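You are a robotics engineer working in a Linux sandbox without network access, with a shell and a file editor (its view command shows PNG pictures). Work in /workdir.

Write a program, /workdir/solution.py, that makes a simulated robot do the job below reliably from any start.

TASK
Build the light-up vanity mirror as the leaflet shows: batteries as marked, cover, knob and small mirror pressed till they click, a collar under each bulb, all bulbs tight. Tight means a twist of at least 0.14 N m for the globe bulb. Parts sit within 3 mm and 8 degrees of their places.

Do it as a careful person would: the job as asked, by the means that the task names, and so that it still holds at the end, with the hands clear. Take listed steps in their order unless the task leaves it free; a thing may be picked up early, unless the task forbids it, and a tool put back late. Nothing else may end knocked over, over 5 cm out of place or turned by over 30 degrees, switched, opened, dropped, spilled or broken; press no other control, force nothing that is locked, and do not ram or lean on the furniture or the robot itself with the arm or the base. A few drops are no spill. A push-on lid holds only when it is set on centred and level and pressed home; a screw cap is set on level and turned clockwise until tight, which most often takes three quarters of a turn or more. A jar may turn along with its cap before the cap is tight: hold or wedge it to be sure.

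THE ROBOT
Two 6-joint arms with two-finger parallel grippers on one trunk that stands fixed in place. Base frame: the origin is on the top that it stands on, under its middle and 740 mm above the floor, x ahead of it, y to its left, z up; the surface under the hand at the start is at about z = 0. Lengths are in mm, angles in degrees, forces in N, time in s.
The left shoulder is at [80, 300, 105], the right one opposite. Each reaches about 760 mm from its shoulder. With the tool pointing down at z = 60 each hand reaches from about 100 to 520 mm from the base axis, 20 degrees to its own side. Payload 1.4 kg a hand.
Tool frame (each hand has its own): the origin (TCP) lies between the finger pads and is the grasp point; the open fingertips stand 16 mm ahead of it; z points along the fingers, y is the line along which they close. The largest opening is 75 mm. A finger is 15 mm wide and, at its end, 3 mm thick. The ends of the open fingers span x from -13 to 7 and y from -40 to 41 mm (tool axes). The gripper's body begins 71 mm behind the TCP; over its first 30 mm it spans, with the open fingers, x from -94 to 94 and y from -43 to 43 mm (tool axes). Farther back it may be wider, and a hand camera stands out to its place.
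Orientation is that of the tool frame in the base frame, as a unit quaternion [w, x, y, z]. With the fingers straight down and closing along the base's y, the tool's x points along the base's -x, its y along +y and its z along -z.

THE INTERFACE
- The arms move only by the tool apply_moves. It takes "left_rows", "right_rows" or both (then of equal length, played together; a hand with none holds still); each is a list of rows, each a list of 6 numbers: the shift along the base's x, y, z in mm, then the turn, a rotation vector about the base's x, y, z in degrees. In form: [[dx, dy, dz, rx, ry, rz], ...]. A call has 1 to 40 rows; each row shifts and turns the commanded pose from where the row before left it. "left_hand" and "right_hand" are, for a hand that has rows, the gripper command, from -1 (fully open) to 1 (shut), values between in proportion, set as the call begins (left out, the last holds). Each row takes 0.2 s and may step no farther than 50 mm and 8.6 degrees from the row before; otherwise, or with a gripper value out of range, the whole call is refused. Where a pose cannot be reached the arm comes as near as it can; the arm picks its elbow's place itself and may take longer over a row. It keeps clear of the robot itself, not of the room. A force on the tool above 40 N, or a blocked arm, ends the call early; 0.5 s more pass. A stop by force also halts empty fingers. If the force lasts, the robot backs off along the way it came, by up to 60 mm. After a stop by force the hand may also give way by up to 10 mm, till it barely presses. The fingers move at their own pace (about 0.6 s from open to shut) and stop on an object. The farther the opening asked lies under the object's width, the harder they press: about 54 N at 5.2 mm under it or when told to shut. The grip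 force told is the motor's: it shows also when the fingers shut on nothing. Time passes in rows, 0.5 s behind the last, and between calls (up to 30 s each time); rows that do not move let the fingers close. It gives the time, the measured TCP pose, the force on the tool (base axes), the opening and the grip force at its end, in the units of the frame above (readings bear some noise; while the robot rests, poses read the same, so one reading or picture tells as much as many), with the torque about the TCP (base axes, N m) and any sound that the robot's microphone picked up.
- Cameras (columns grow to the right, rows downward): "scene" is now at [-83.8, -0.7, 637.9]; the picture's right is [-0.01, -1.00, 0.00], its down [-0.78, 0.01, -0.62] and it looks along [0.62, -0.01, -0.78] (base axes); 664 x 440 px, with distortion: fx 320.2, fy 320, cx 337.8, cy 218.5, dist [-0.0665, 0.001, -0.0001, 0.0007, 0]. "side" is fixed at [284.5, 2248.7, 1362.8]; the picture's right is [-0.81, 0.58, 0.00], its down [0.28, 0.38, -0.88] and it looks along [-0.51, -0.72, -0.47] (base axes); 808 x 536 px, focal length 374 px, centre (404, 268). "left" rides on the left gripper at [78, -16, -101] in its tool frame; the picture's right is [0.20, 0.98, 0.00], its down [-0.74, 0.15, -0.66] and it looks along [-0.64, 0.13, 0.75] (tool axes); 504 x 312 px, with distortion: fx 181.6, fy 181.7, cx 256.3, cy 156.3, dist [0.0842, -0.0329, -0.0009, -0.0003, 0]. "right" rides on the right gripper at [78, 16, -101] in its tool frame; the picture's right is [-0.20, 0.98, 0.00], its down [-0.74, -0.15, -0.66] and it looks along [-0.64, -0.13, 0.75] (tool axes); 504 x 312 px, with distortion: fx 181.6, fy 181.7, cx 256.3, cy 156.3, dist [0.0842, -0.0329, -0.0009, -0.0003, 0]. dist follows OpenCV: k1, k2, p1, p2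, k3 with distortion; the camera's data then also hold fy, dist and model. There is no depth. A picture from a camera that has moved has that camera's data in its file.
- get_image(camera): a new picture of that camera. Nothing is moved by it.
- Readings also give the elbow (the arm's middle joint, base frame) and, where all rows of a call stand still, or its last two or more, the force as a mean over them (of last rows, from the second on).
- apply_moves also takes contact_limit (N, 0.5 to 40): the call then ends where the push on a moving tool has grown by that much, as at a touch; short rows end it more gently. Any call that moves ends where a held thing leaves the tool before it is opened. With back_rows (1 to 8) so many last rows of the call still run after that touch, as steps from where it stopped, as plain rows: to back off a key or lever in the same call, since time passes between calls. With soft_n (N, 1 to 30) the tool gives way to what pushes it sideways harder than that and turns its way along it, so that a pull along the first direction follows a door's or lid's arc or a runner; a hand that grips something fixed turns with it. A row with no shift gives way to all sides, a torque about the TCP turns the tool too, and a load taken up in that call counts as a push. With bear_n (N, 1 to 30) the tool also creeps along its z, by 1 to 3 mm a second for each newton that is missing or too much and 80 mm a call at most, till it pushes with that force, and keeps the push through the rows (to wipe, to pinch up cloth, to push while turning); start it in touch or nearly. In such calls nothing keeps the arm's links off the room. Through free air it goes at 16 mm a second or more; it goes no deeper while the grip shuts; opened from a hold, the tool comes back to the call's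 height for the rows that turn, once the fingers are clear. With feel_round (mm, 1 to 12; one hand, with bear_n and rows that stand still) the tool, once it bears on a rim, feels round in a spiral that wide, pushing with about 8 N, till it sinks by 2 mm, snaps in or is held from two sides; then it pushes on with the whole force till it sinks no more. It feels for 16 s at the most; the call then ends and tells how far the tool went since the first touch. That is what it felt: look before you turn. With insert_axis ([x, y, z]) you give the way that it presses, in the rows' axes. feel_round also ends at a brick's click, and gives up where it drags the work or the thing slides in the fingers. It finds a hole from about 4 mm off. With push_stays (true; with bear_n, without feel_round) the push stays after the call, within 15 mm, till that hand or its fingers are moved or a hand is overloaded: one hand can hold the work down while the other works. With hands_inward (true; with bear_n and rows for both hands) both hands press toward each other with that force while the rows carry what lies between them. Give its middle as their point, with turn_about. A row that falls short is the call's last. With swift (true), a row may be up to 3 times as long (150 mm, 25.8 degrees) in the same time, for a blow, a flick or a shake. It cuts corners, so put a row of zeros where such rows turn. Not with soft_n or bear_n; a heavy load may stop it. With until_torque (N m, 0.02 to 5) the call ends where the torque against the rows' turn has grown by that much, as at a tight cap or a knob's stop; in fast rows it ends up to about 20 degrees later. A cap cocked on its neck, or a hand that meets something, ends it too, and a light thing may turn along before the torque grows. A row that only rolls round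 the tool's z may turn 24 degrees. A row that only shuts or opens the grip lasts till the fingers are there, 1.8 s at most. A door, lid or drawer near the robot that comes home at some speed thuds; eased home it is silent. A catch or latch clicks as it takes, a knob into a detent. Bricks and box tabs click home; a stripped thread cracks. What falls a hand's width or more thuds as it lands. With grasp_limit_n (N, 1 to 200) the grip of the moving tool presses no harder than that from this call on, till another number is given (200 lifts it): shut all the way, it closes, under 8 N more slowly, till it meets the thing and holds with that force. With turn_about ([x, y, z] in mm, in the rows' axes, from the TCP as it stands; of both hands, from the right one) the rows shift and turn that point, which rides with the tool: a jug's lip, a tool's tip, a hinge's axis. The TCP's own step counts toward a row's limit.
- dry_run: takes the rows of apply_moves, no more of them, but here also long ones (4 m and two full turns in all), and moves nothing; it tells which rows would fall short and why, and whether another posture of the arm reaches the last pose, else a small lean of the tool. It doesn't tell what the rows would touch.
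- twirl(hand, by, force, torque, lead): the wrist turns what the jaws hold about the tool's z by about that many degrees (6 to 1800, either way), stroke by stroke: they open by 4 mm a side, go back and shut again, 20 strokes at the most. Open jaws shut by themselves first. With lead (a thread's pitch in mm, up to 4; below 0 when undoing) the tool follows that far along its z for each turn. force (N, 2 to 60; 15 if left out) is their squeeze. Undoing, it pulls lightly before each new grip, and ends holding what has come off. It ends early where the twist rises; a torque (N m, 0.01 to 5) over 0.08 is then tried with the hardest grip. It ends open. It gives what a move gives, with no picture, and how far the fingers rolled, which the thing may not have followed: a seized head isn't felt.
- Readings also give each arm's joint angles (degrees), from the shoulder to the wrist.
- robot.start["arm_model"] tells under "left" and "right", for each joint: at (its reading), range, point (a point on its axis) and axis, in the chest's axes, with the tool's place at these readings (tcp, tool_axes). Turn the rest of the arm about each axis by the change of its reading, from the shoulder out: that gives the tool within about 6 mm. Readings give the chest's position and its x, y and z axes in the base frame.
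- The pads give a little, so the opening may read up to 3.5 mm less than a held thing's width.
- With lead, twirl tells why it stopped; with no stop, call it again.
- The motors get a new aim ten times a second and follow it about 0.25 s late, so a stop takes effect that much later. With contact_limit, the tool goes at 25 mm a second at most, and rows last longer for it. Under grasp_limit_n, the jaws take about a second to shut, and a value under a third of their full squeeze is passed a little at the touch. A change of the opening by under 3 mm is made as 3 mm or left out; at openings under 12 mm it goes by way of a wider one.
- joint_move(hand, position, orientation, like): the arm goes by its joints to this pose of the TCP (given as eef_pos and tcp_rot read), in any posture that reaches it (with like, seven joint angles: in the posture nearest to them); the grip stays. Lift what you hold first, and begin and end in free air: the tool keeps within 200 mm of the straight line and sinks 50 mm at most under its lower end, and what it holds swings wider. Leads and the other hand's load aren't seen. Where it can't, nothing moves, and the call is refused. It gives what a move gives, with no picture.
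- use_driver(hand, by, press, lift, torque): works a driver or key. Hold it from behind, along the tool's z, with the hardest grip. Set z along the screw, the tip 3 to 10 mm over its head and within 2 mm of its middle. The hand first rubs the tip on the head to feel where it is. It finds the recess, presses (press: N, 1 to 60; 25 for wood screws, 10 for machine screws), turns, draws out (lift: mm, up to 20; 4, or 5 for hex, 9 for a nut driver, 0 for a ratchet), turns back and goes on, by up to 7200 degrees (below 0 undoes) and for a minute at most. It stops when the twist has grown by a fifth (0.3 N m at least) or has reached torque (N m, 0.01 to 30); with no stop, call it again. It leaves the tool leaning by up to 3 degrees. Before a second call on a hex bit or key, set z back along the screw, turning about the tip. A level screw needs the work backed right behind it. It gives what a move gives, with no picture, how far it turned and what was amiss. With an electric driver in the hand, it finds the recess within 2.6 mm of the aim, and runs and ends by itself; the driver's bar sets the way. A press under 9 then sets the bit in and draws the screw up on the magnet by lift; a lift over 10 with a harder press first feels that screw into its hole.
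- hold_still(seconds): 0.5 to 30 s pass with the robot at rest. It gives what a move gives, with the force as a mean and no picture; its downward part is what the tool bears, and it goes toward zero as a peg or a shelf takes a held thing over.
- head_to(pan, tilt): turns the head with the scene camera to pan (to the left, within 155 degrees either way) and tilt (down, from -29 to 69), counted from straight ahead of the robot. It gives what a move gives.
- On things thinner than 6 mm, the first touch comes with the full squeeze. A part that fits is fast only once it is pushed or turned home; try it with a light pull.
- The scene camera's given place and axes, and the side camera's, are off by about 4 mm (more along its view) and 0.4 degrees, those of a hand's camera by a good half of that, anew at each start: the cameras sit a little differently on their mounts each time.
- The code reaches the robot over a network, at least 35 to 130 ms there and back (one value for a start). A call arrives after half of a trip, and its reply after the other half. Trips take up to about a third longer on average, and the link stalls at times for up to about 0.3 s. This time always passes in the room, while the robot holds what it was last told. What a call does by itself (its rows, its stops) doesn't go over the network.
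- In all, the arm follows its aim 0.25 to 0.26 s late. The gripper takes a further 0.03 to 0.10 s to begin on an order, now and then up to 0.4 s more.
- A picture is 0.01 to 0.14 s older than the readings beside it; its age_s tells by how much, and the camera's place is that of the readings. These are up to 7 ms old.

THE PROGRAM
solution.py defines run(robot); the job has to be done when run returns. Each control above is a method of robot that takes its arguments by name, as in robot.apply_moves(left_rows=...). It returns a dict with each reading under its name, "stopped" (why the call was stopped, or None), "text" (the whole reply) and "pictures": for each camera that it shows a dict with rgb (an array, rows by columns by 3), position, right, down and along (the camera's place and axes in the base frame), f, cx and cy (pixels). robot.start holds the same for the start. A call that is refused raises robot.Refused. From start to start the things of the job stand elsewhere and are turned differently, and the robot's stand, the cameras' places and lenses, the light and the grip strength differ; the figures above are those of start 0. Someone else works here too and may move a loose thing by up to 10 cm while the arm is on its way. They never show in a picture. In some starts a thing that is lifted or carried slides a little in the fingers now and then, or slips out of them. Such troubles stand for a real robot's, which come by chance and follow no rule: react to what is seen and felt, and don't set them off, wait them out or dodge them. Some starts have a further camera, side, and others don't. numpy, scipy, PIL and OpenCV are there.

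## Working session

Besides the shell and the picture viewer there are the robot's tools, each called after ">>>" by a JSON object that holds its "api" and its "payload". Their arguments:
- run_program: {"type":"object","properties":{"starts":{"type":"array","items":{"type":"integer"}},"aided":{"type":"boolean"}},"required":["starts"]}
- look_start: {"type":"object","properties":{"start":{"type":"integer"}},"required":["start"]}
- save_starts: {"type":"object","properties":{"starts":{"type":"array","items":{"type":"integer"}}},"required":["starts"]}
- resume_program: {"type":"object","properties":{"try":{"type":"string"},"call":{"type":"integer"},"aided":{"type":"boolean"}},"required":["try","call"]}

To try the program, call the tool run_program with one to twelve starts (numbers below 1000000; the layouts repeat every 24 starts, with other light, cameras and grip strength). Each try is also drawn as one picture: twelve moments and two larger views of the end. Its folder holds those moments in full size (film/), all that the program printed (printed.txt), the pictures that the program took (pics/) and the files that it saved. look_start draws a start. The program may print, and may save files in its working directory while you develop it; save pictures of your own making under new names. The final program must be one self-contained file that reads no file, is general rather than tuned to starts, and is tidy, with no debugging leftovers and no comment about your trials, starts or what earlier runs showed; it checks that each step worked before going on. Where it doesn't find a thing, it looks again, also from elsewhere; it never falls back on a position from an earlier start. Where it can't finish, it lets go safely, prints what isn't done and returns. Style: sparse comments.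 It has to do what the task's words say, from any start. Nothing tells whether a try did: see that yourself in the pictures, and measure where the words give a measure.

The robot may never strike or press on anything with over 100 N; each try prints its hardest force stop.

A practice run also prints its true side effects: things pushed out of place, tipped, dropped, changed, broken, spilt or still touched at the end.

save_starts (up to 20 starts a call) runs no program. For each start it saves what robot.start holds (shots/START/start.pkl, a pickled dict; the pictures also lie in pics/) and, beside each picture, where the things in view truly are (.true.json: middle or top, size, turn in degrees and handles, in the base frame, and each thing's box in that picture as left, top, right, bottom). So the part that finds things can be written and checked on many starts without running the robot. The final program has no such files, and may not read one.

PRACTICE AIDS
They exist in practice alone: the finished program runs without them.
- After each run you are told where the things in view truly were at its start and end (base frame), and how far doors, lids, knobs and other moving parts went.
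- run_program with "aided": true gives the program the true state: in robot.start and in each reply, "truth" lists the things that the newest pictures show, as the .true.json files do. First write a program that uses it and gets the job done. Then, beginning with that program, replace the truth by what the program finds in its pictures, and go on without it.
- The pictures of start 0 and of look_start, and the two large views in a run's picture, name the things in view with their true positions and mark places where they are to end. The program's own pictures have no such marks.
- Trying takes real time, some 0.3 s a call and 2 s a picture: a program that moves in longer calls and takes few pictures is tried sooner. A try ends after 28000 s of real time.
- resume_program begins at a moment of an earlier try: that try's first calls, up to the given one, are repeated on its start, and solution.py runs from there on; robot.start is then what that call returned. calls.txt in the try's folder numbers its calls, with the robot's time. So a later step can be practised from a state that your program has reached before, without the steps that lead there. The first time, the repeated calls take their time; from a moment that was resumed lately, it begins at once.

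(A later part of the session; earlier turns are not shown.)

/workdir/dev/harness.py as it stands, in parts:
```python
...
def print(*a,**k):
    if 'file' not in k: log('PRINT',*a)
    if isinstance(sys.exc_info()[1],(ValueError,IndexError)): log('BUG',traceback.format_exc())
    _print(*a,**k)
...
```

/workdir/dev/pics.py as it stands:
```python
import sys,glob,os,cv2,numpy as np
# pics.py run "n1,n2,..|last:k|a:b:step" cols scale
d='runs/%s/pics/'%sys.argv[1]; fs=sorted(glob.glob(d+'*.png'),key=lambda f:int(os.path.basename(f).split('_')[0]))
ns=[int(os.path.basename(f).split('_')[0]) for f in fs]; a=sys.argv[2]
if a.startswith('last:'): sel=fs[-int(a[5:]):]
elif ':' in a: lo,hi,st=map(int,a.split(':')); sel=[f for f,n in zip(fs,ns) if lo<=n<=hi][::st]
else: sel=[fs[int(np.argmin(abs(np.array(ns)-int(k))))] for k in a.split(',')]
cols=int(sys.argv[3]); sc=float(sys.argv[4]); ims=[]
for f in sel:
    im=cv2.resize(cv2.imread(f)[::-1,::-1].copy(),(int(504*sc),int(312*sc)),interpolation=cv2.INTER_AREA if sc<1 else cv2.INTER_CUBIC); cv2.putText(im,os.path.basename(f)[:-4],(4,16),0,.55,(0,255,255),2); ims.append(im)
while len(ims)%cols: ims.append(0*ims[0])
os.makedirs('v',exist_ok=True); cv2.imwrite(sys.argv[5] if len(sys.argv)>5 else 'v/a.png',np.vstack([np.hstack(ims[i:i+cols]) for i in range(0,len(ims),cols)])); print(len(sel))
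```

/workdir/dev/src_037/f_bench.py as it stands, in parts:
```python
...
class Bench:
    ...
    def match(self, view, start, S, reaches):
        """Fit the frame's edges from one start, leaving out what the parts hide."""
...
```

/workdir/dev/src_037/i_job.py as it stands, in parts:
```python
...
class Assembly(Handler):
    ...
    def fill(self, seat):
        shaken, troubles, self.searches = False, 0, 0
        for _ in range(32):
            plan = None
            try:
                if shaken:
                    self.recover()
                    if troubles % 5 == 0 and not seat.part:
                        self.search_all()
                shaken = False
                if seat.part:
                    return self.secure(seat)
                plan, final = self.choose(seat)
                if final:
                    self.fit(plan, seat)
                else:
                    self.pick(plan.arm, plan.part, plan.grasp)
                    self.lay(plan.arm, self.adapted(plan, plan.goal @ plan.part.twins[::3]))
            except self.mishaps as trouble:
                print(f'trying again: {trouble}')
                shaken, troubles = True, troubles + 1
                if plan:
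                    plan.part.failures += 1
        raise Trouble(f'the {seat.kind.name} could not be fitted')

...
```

View /workdir/v/a.png

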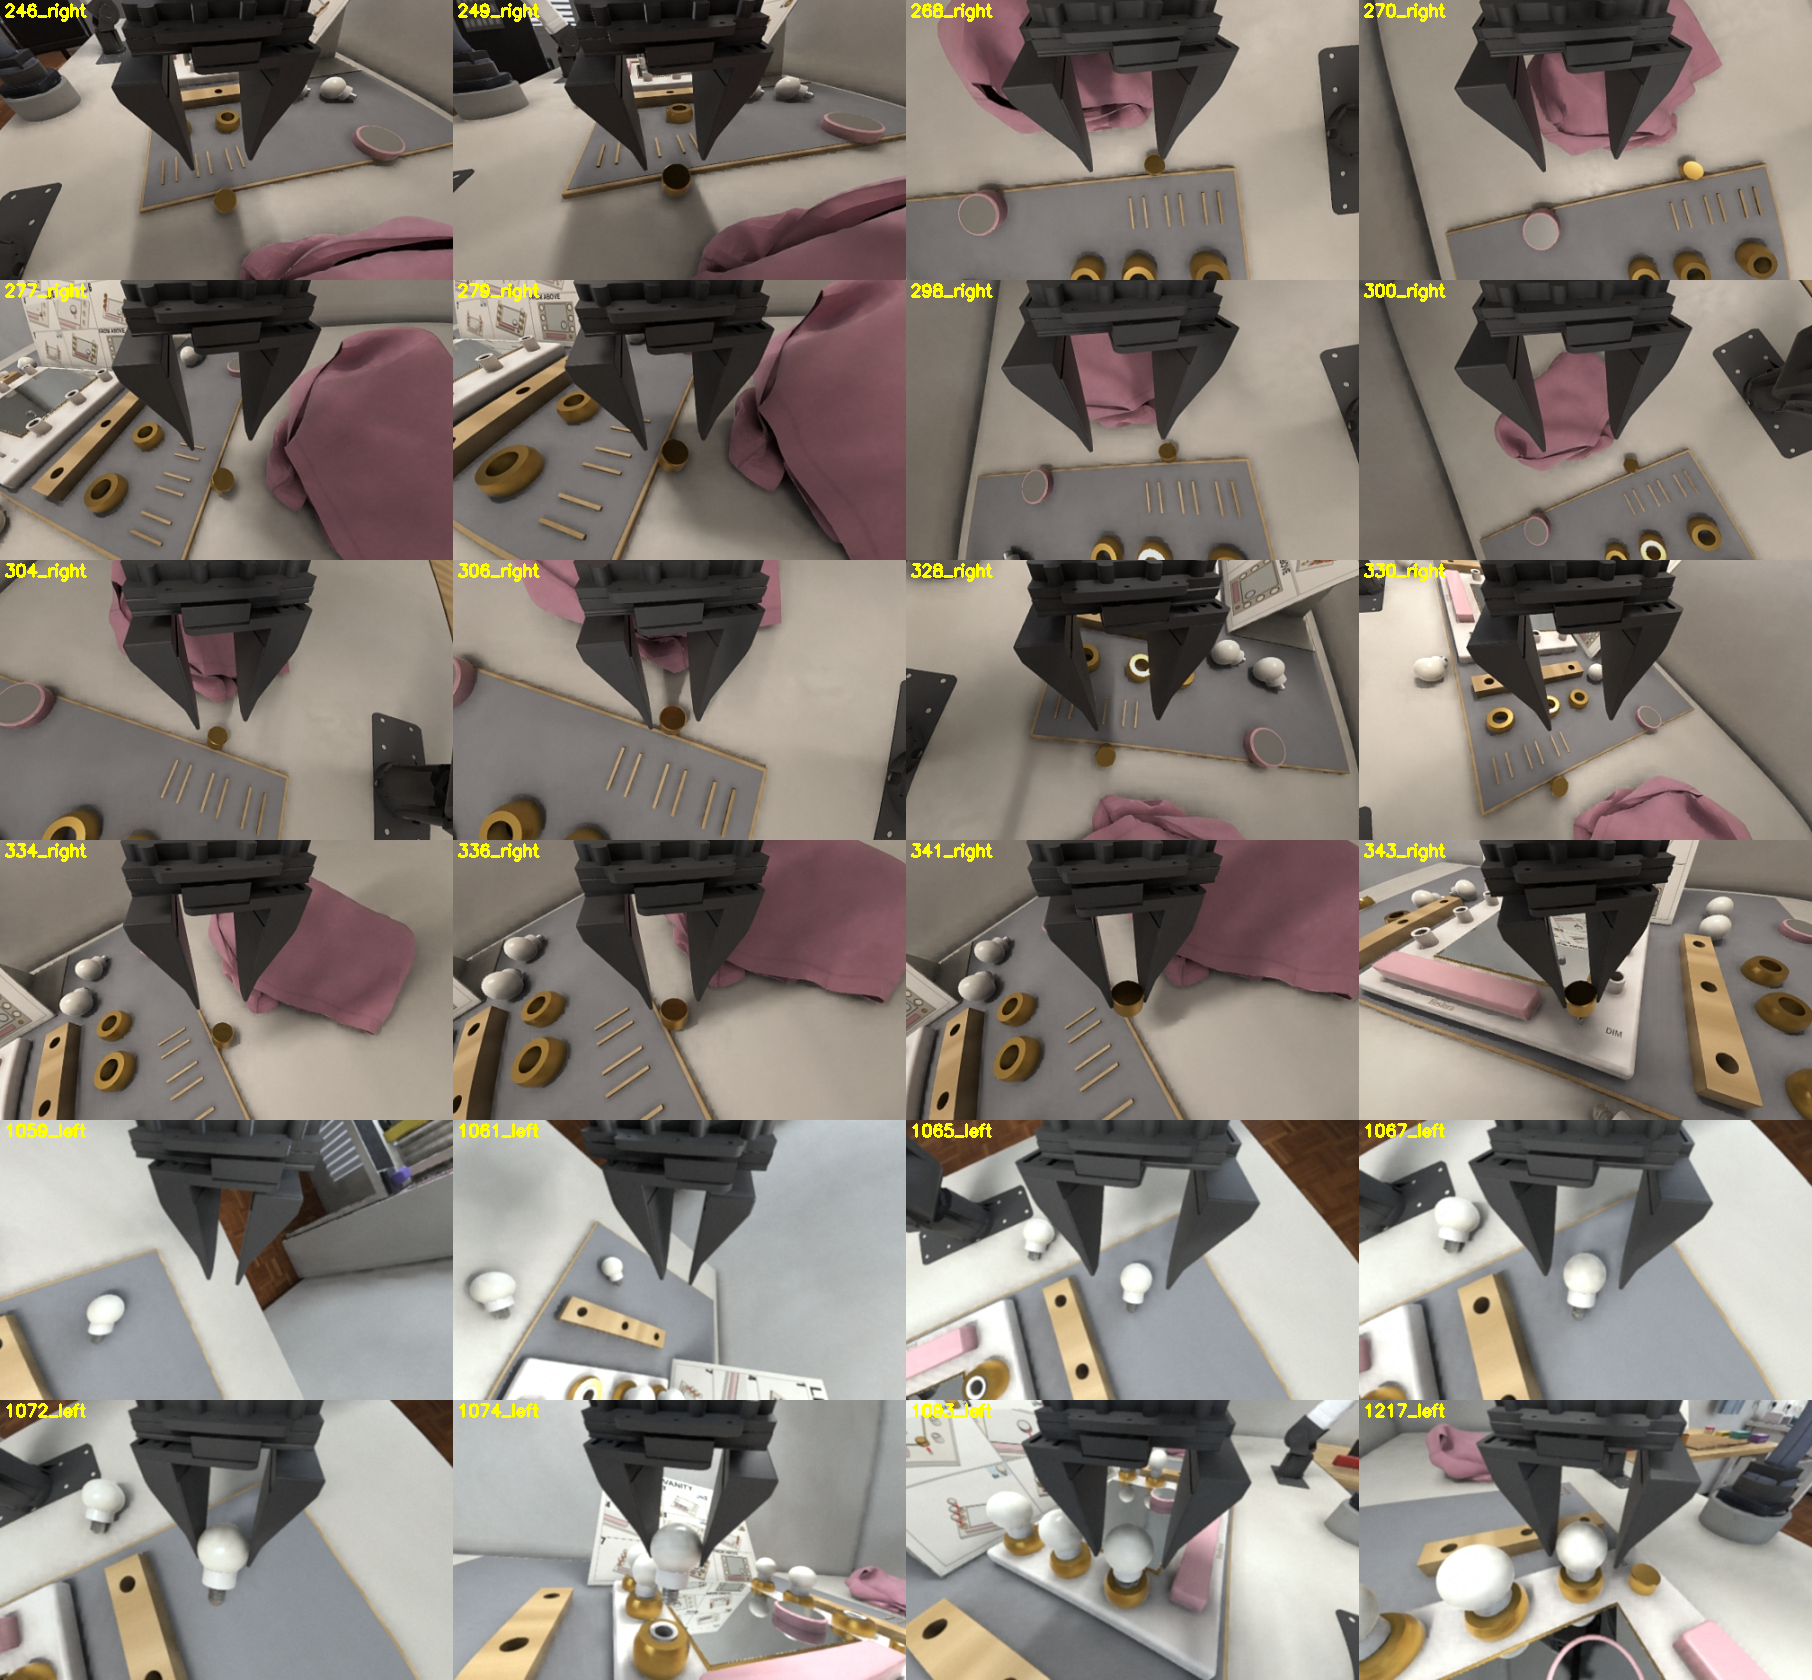

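```bash
cd /workdir; for d in runs/02[89]* runs/03*; do echo "$(basename $d): $(grep -h -E 'trying again|not fitted|built' $d/printed.txt | sed 's/trying again: //' | sort | uniq -c | sed -E 's/ +/ /g' | tr '\n' ';' | cut -c1-330)"; done; grep -h -B6 -A6 "slipped" runs/02[89]*/log.txt runs/03*/log.txt | sed -E 's/ +/ /g' | cut -c1-170 | head -120
```

```text
028_start1:  1 no hold on the bulb; 1 the bulb is not home; 1 the collar lies otherwise; 3 the left arm was stopped: stopped in row 16 (left hand): the held thing left the tool; the commanded pose is now the measured one; 3 the left arm was stopped: stopped in row 17 (left hand): the held thing left the tool; the commanded pose is now the m
028_start13:  2 no cover was in sight; 1 out of reach; 3 the cover does not go in; 1 the cover is not home; 3 the cover lies otherwise; 1 the right arm was stopped: stopped in row 25 (right hand): the held thing left the tool; the commanded pose is now the measured one;
028_start17:  7 no cover can be taken; 2 out of reach; 1 the cover is not home; 1 the left arm was stopped: out of reach;
028_start21:  1 the bulb is not home; 1 the collar is gone; 2 the frame is not where it was; 1 the left arm was stopped: stopped in row 13 (left hand): the held thing left the tool; the commanded pose is now the measured one; 1 the left arm was stopped: stopped in row 14 (left hand): the held thing left the tool; the commanded pose is now th
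028_start3:  2 no cover was in sight; 1 the cover is not home;
028_start4:  1 no battery can be taken;
028_start8:  1 no hold on the collar; 1 the bulb is not home; 1 the bulb lies otherwise; 1 the collar lies otherwise; 1 the knob does not go in; 2 the left arm was stopped: stopped in row 13 (left hand): the held thing left the tool; the commanded pose is now the measured one; 1 the left arm was stopped: stopped in row 16 (left hand): the h
028_start9:  1 the bulb is not home; 2 the bulb lies otherwise; 1 the collar is gone; 1 the left arm was stopped: stopped in row 12 (left hand): the held thing left the tool; the commanded pose is now the measured one; 1 the left arm was stopped: stopped in row 13 (left hand): the held thing left the tool; the commanded pose is now the meas
029_start17:  1 no collar was in sight; 2 no hold on the battery; 2 no hold on the bulb; 1 out of reach; 1 the battery lies otherwise; 1 the bulb does not go in; 1 the cover lies otherwise; 1 the left arm was stopped: stopped in row 3 (left hand): the arm was blocked; the commanded pose is now the measured one; 1 the mirror is built;
029_start3:  1 no collar was in sight; 2 out of reach; 1 the bulb is not home; 4 the bulb lies otherwise; 3 the frame is not where it was;
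029_start32:  3 no hold on the bulb; 1 the bulb does not go in; 1 the bulb is not home; 4 the bulb lies otherwise; 1 the collar does not go in; 1 the right arm was stopped: stopped in row 1 (right hand): the held thing left the tool; the commanded pose is now the measured one;
029_start33:  1 no collar was in sight; 1 no hold on the bulb; 1 no hold on the knob; 2 out of reach; 2 the bulb lies otherwise; 1 the collar lies otherwise; 2 the cover lies otherwise;
030_start13:  1 no bulb was in sight; 2 out of reach; 1 the bulb lies otherwise; 1 the collar is gone; 1 the mirror is built;
030_start18:  1 no free way; not fitted: any part;
030_start23:  2 no bulb could be taken; 2 no collar could be taken; 1 no hold on the collar; 1 out of reach; 2 the bulb is gone; 8 the bulb lies otherwise; 1 the cover lies otherwise; 1 the left arm was stopped: stopped in row 7 (left hand): the held thing left the tool; the commanded pose is now the measured one; 1 the mirror is built;
031_start23: 
032_start23: 
033_start23: 
034_start11:  1 the bulb lies otherwise; 1 the collar lies otherwise; 2 the frame is not where it was; 1 the left arm was stopped: stopped in row 9 (left hand): the held thing left the tool; the commanded pose is now the measured one; 1 the mirror is built;
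034_start18:  4 no collar could be taken; 4 no cover could be taken; 1 no hold on the bulb; 1 out of reach; 1 the bulb lies otherwise; 1 the knob is gone; 2 the left arm was stopped: out of reach; 1 the mirror is built;
034_start20:  1 no bulb could be taken; 2 the bulb is gone; 11 the bulb lies otherwise; 1 the collar is gone; 1 the frame is not where it was; 1 the mirror is built;
034_start7:  2 the frame is not where it was; 2 the left arm was stopped: out of reach; 1 the mirror is built;
035_start48:  1 no hold on the bulb; 3 the bulb does not go in; 1 the bulb is not home; 8 the bulb lies otherwise; 1 the collar is gone;
035_start50:  1 no collar could be taken; 1 no hold on the collar; 1 the bulb lies otherwise; 4 the collar is gone; 1 the mirror is built; 1 the right arm was stopped: out of reach;
035_start53:  2 no hold on the bulb; 1 out of reach; 1 the bulb is gone; 1 the bulb lies otherwise; 1 the mirror is built; 4 the right arm was stopped: out of reach;
035_start54:  5 no hold on the bulb; 1 the battery is gone; 1 the mirror is built;
036_start58:  1 the collar is gone; 1 the mirror is built;
036_start60:  1 no knob was in sight; 1 the bulb lies otherwise; 1 the collar lies otherwise; 1 the mirror is built;
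036_start62:  1 no bulb was in sight; 1 no collar was in sight; 1 the mirror is built;
036_start63:  1 the mirror is built;
037_start72:  1 no hold on the bulb; 2 the bulb lies otherwise; 1 the mirror is built;
037_start88:  1 no hold on the bulb; 8 the bulb is gone; 1 the bulb lies otherwise; 1 the collar is gone; 1 the mirror is built;
037_start91:  1 no bulb was in sight; 1 no hold on the bulb; 1 the bulb lies otherwise; 1 the collar is gone; 1 the mirror is built;
037_start94:  1 no collar was in sight; 3 no hold on the knob; 1 out of reach; 1 the bulb has turned in the fingers; 1 the mirror is built;
```

```bash
cd /workdir; for d in 034_start11 030_start23 029_start32 028_start13; do echo "=== $d"; grep -B9 -A7 "PRINT.*left the tool" runs/$d/log.txt | grep -v -E "^    peck" | sed -E 's/ +/ /g' | cut -c1-200; done
```

```text
=== 034_start11
 shut 39.0 z 30.6 [-0.3 0.5 0.1]
 weigh 781 [ 0.9 -0.2 -1.5 0.1 -0.5 -0.4] 0.73 39.0
 sight 783 [ 28.1 140.7 101.6] lean 1.2 true [27, 141, 102] y106 t0 | 45/78 0.68
 sight 785 [ 25.2 138.6 87.3] lean 2.7 true [24, 139, 87] y106 t2 | 47/80 0.59
 go [ 26.8 138.5 87.3 -73.3 0.7] [6.4, 1.6, 6.0]
 sight 794 [ 26. 138.5 73.9] lean 2.2 true [26, 138, 73] y107 t0 | 39/69 0.51
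 confirm 799 True 0.53 [0.5 0. 1.2] 2.4 true [26, 139, 73] y107 t0
 call 903 apply_moves {'stopped in row 9 (left hand)': 'the held thing left the tool; the commanded pose is now the measured one'}
PRINT trying again: the left arm was stopped: stopped in row 9 (left hand): the held thing left the tool; the commanded pose is now the measured one
 resync right [-0.1 -0.4 0.5 0.7 0.3 -0.4] lead [ 0.1 -0. 0.2 -0. -0.2 0.2] 0.8s
 confirm 910 True 0.53 [-1.3 0. -0.1] 1.5 true [26, 139, 65] y106 t0
 screw True 1745 idle -0.02 17 42 19 true [26, 139, 65] y106 t0
== seat 15 bulb call 929 clock 1680.1 frame [338.3 172.9 0.2]
RELAY bulb right cost 30 spread 60 tilts 2 0 [ 52.5 -311.1 31. 159.9 71.8] -> [-199.3 -280.9 20. ] 10s call 929
 spot 934 0.73 [ 62.9 -314.5 24.8] t73 true [63, -314, 25] y-27 t74
 spot 936 0.77 [ 63.2 -314.3 25.3] t73 true [63, -314, 25] y-27 t74
=== 030_start23
 call 188 apply_moves {'heard': 'snap'}
 press clicked 1 tips
== seat 3 cover call 191 clock 366.0 frame [280. 514.9 -0. ]
PLAN cover left cost 61 spread 50 tilts 39 38 [-45.5 409.4 20. 91. 2.9] -> [-100. 32. 40.] 0s call 191
 spot 195 0.62 [-48.7 417. 20.7] t1 true [-45, 406, 18] y-89 t0
 spot 197 0.64 [-48.8 417.8 20.9] t2 true [-45, 406, 18] y-89 t0
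 shut 29.7 z 34.0 [-0.5 -0.6 -1.6]
 weigh 202 [ 3.2 -0. -0.2 -0. 0.8 1.9] 0.71 29.0
 call 203 apply_moves {'stopped in row 7 (left hand)': 'the held thing left the tool; the commanded pose is now the measured one'}
PRINT trying again: the left arm was stopped: stopped in row 7 (left hand): the held thing left the tool; the commanded pose is now the measured one
 resync right [-0.1 -0.4 -0.5 -0.3 -0.4 -0.2] lead [ 0. 0. 0.1 -0.5 -0.2 -0.1] 0.9s
SCAN 112 call 214 col84(21,315,19) cov83(-20,349,28) bul71(96,382,28)
PLAN cover left cost 52 spread 50 tilts 38 45 [-19.8 349.1 28.5 97.6 6.7] -> [-100. 32. 40.] 0s call 214
 spot 218 0.61 [-18.9 336.6 30.4] t11 true [-20, 348, 29] y-82 t7
 spot 220 0.64 [-21.1 358.7 27. ] t7 true [-20, 348, 29] y-82 t7
PRINT trying again: the cover lies otherwise
PLAN cover left cost 64 spread 50 tilts 23 30 [-21.1 358.9 27. 97.6 6.8] -> [-100. 32. 40.] 0s call 226
=== 029_start32
 sight 79 [-100.1 -27.6 42.8] lean 4.3 true [-100, -28, 42] y-91 t7 | 52/105 0.43
 call 82 apply_moves {'heard': 'snap'}
 press clicked 3 [-99.3 -27.4 38. -90.4 11. ]
MB 390
== seat 1 battery call 85 clock 194.2 frame [284. 223.8 -0.1]
RELAY battery right cost 25 spread 34 tilts 2 0 [-107.5 -414.5 15.6 101.5 1.7] -> [ -18.6 -399.7 15. ] 11s call 85
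 spot 89 0.76 [-106.6 -415.9 15.7] t1 true [-108, -414, 16] y102 t18
 spot 91 0.75 [-106.9 -415.5 15.5] t2 true [-108, -414, 16] y102 t18
 call 93 apply_moves {'stopped in row 1 (right hand)': 'the held thing left the tool; the commanded pose is now the measured one'}
PRINT trying again: the right arm was stopped: stopped in row 1 (right hand): the held thing left the tool; the commanded pose is now the measured one
RELAY battery right cost 40 spread 70 tilts 1 0 [-101.4 -505.5 7.4 -175. 1.1] -> [-180.2 -120.8 7. ] 6s call 99
 spot 103 0.88 [-100.9 -506.8 4.9] t1 true [-104, -505, 7] y-174 t0
 spot 105 0.85 [-101.2 -508. 4.4] t1 true [-104, -505, 7] y-174 t0
 shut 49.4 z 18.5 [ 0.8 -0.3 0.4]
 weigh 110 [-0.4 -0.6 -0. 0.3 -3. -0. ] 0.73 48.8
 weigh 112 [-0.2 -0.2 -0.9 -1. -3. 0.6] 0.75 48.8
PLAN battery left cost 22 spread 34 tilts 0 0 [-179.7 -120.6 7. -89.7 0. ] -> [-100. 32. 37.] 0s call 115
=== 028_start13
 shut 29.2 z 29.6 [-1.3 -1.2 -1.3]
 weigh 147 [-1.1 0.1 -1.1 0.2 -0.2 -0. ] 0.79 28.9
 weigh 149 [-1.2 -0. -0.6 0. -0.4 0.2] 0.79 28.9
PLAN cover right cost 13 spread 50 tilts 0 0 [-179.7 99.8 10. -90.4 0. ] -> [-100. 32. 40.] 0s call 152
 spot 156 0.86 [-181. 100.3 9.4] t0 true [-181, 100, 10] y-90 t0
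 spot 158 0.35 [-179.9 100.2 9.6] t0 true [-180, 24, 10] y-90 t0
 shut 29.2 z 19.8 [-1.6 -0.9 0.6]
 weigh 163 [-0.8 -0.5 -0.6 -0.3 0.2 0.3] 0.72 28.9
 call 164 apply_moves {'the right upper arm leant on something, up to 26 N': '', 'stopped in row 25 (right hand)': 'the held thing left the tool; the commanded pose is now the measured one'}
PRINT trying again: the right arm was stopped: stopped in row 25 (right hand): the held thing left the tool; the commanded pose is now the measured one
SCAN 112 call 174 cov45(-202,58,9)
PLAN cover right cost 24 spread 50 tilts 11 10 [-201.5 57.7 12. 74.3 1.3] -> [-100. 32. 40.] 0s call 174
 spot 177 0.68 [-201.9 60.3 9.8] t2 true [-202, 59, 10] y-108 t180
 spot 179 0.72 [-202.7 56.1 9.5] t2 true [-202, 59, 10] y-108 t180
 shut 29.2 z 22.0 [0.5 0. 0.4]
 weigh 184 [-0.5 0.1 -1.9 -0.2 1.3 -0.3] 0.77 28.9
 sight 186 [-100.5 30.2 74.6] lean 0.7 true [-101, 29, 73] y90 t180 | 58/83 0.75
```

```bash
cd /workdir; python - <<'E'
import re,glob,numpy as np,collections
D=collections.defaultdict(list)
for f in sorted(glob.glob('runs/03[456]*/log.txt')):
    kind=None
    for l in open(f):
        m=re.match(r'(PLAN|RELAY) (\w+)',l)
        if m: kind=m.group(2)
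        m=re.match(r'  shut ([\d.]+) z ([\d.]+) \[(.*)\]',l)
        if m: D[kind].append([float(x) for x in m.group(3).split()])
for k,v in D.items():
    v=np.array(v); print(k,len(v),np.percentile(v[:,2],[5,25,50,75,90,100]).round(1))
E
for d in 035_start54 035_start53 035_start50 034_start18; do echo "== $d"; grep -B5 "PRINT.*no hold" runs/$d/log.txt | sed -E 's/ +/ /g' | cut -c1-170; done
```

```text
battery 55 [-1.1 -0.6  0.   0.6  1.3  2.7]
cover 12 [-1.4 -0.5 -0.   0.3  0.9  3.6]
knob 12 [-0.3  0.2  0.6  1.   1.   1.1]
small 12 [-2.  -0.9 -0.7  0.6  0.9  1.1]
collar 76 [-2.2 -0.7  0.   0.5  1.2  2.9]
bulb 132 [-1.6 -0.5 -0.1  0.9  1.8  3.8]
== 035_start54
RELAY bulb left cost 48 spread 24 tilts 14 0 [133.3 191.9 29.2 -98.5 72.6] -> [-104.2 360.9 28. ] 5s call 628
 resync left [-0.1 0.1 -0.4 0.5 0.1 -0. ] lead [ 0.2 0.5 -0.4 0.5 -0.2 0.1] 6.3s
 spot 632 0.79 [136.9 203.9 25.3] t73 true [138, 202, 24] y-9 t74
 spot 634 0.74 [136.8 203.2 25.5] t73 true [138, 202, 24] y-9 t74
 shut 12.4 z 28.1 [-0.7 -0.2 0.2]
PRINT trying again: no hold on the bulb
--
RELAY bulb left cost 51 spread 24 tilts 0 0 [137.1 189.6 29.4 -95.4 73.6] -> [-101.7 360.3 28. ] 8s call 948
 resync left [ 0. 0. -1.1 0.9 0. 0. ] lead [ 0. -0.3 -0.5 0.5 -0.1 -0. ] 9.3s
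 spot 952 0.78 [137.9 203. 26.5] t72 true [138, 203, 24] y-8 t74
 spot 954 0.73 [137.6 202.8 25.4] t73 true [138, 203, 24] y-8 t74
 shut 12.8 z 27.2 [-0.8 -0.1 -2.8]
PRINT trying again: no hold on the bulb
--
SCAN 95 call 969 bul81(137,190,30)
RELAY bulb left cost 54 spread 24 tilts 21 15 [136.7 189.8 29.6 -95.6 73.5] -> [-241.5 420. 20. ] 8s call 969
 spot 973 0.78 [138.1 202.2 24.9] t73 true [138, 202, 24] y-8 t74
 spot 975 0.76 [137.6 202.6 25.2] t73 true [138, 202, 24] y-8 t74
 shut 12.6 z 28.7 [0.5 0.7 1.5]
PRINT trying again: no hold on the bulb
SCAN 95 call 990 bul82(138,190,30)
RELAY bulb left cost 51 spread 24 tilts 0 0 [137.7 189.8 29.7 -93.8 74.3] -> [-61. 320.4 28. ] 8s call 990
 spot 994 0.81 [139. 201.3 25. ] t72 true [138, 202, 24] y-7 t74
 spot 996 0.77 [138.9 202.5 25.2] t73 true [138, 202, 24] y-7 t74
 shut 12.8 z 28.6 [-2.8 -1. -1.7]
PRINT trying again: no hold on the bulb
SCAN 95 call 1011 bul78(137,189,29)
RELAY bulb left cost 55 spread 24 tilts 29 0 [137.1 189.5 29.4 -93.6 74.2] -> [-101.2 360.2 28. ] 8s call 1011
 spot 1015 0.76 [137.7 201.6 25. ] t73 true [137, 202, 24] y-5 t74
 spot 1017 0.78 [136.9 202. 25.4] t73 true [137, 202, 24] y-5 t74
 shut 12.8 z 29.7 [-0.1 -0.6 1. ]
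PRINT trying again: no hold on the bulb
== 035_start53
PRINT trying again: the right arm was stopped: out of reach
 resync right [ -0.5 2.4 -10.4 1.6 -0. 0.1] lead [ 0.2 0.9 0.1 3.8 -0. -0. ] 0.9s
RELAY bulb right cost 42 spread 24 tilts 1 0 [ 9.7 -195. 28.5 -3.3 72.8] -> [ -39.2 -378.8 28. ] 9s call 495
 spot 500 0.61 [ -1.4 -194.9 24. ] t73 true [-3, -195, 25] y177 t74
 spot 502 0.25 [ -2.5 -194.9 24.4] t74 true [-3, -195, 25] y177 t74
PRINT trying again: no hold on the bulb
--
== seat 17 bulb call 978 clock 2066.9 frame [329.6 18.3 -0.3]
RELAY bulb right cost 98 spread 24 tilts 29 0 [ 6.1 -195.1 29.3 -0.5 73.2] -> [ 21.6 -338.4 28. ] 10s call 978
 resync right [-0.2 -0.4 0.5 0.2 0.2 -0.2] lead [ 0. -0.3 0. 0.4 0.3 -0.3] 0.7s
 spot 983 0.65 [ -5.6 -194.8 24. ] t73 true [-8, -196, 24] y144 t74
 spot 985 0.36 [ -5.5 -195.5 24. ] t73 true [-8, -196, 24] y144 t74
PRINT trying again: no hold on the bulb
== 035_start50
PLAN collar right cost 41 spread 64 tilts 20 20 [-250.9 233.2 9.1 -0.6 0.5] -> [ -45. -138. 39.] 1s call 498
 resync right [-0.1 0.2 0.1 -0.4 -0.3 0.1] lead [-0.2 0.7 0.1 -0.5 -0.4 0.5] 9.5s
 spot 502 0.70 [-250.9 232. 3.4] t4 true [-252, 233, 9] y-38 t0
 spot 504 0.62 [-250.5 232.4 8.5] t2 true [-252, 233, 9] y-38 t0
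 shut 48.8 z 18.6 [2.1 3.6 2.5]
PRINT trying again: no hold on the collar
== 034_start18
PRINT trying again: out of reach
PLAN bulb left cost 48 spread 50 tilts 41 40 [ 106.1 344.4 32.9 -127.8 62.6] -> [ -45. -138. 78.] 9s call 1108
 resync left [ 0.2 -0. 0.1 0.4 -0.1 0.1] lead [ 0.3 -0.5 0. 0.8 -0.9 0.6] 9.8s
 spot 1112 0.85 [118. 344.4 24.8] t73 true [115, 343, 25] y-5 t74
 spot 1114 0.70 [118.4 344.2 24.3] t71 true [115, 343, 25] y-5 t74
PRINT trying again: no hold on the bulb
```

```bash
cd /workdir; python dev/pics.py 037_start72 756,758,777,783,785,790,964,966,990,992,997,1068 4 .9; python dev/pics.py 037_start91 333,335,899,908,910,929,931,936,1060,1065,1067,1146 4 .9 v/b.png
```

```text
12
12
```

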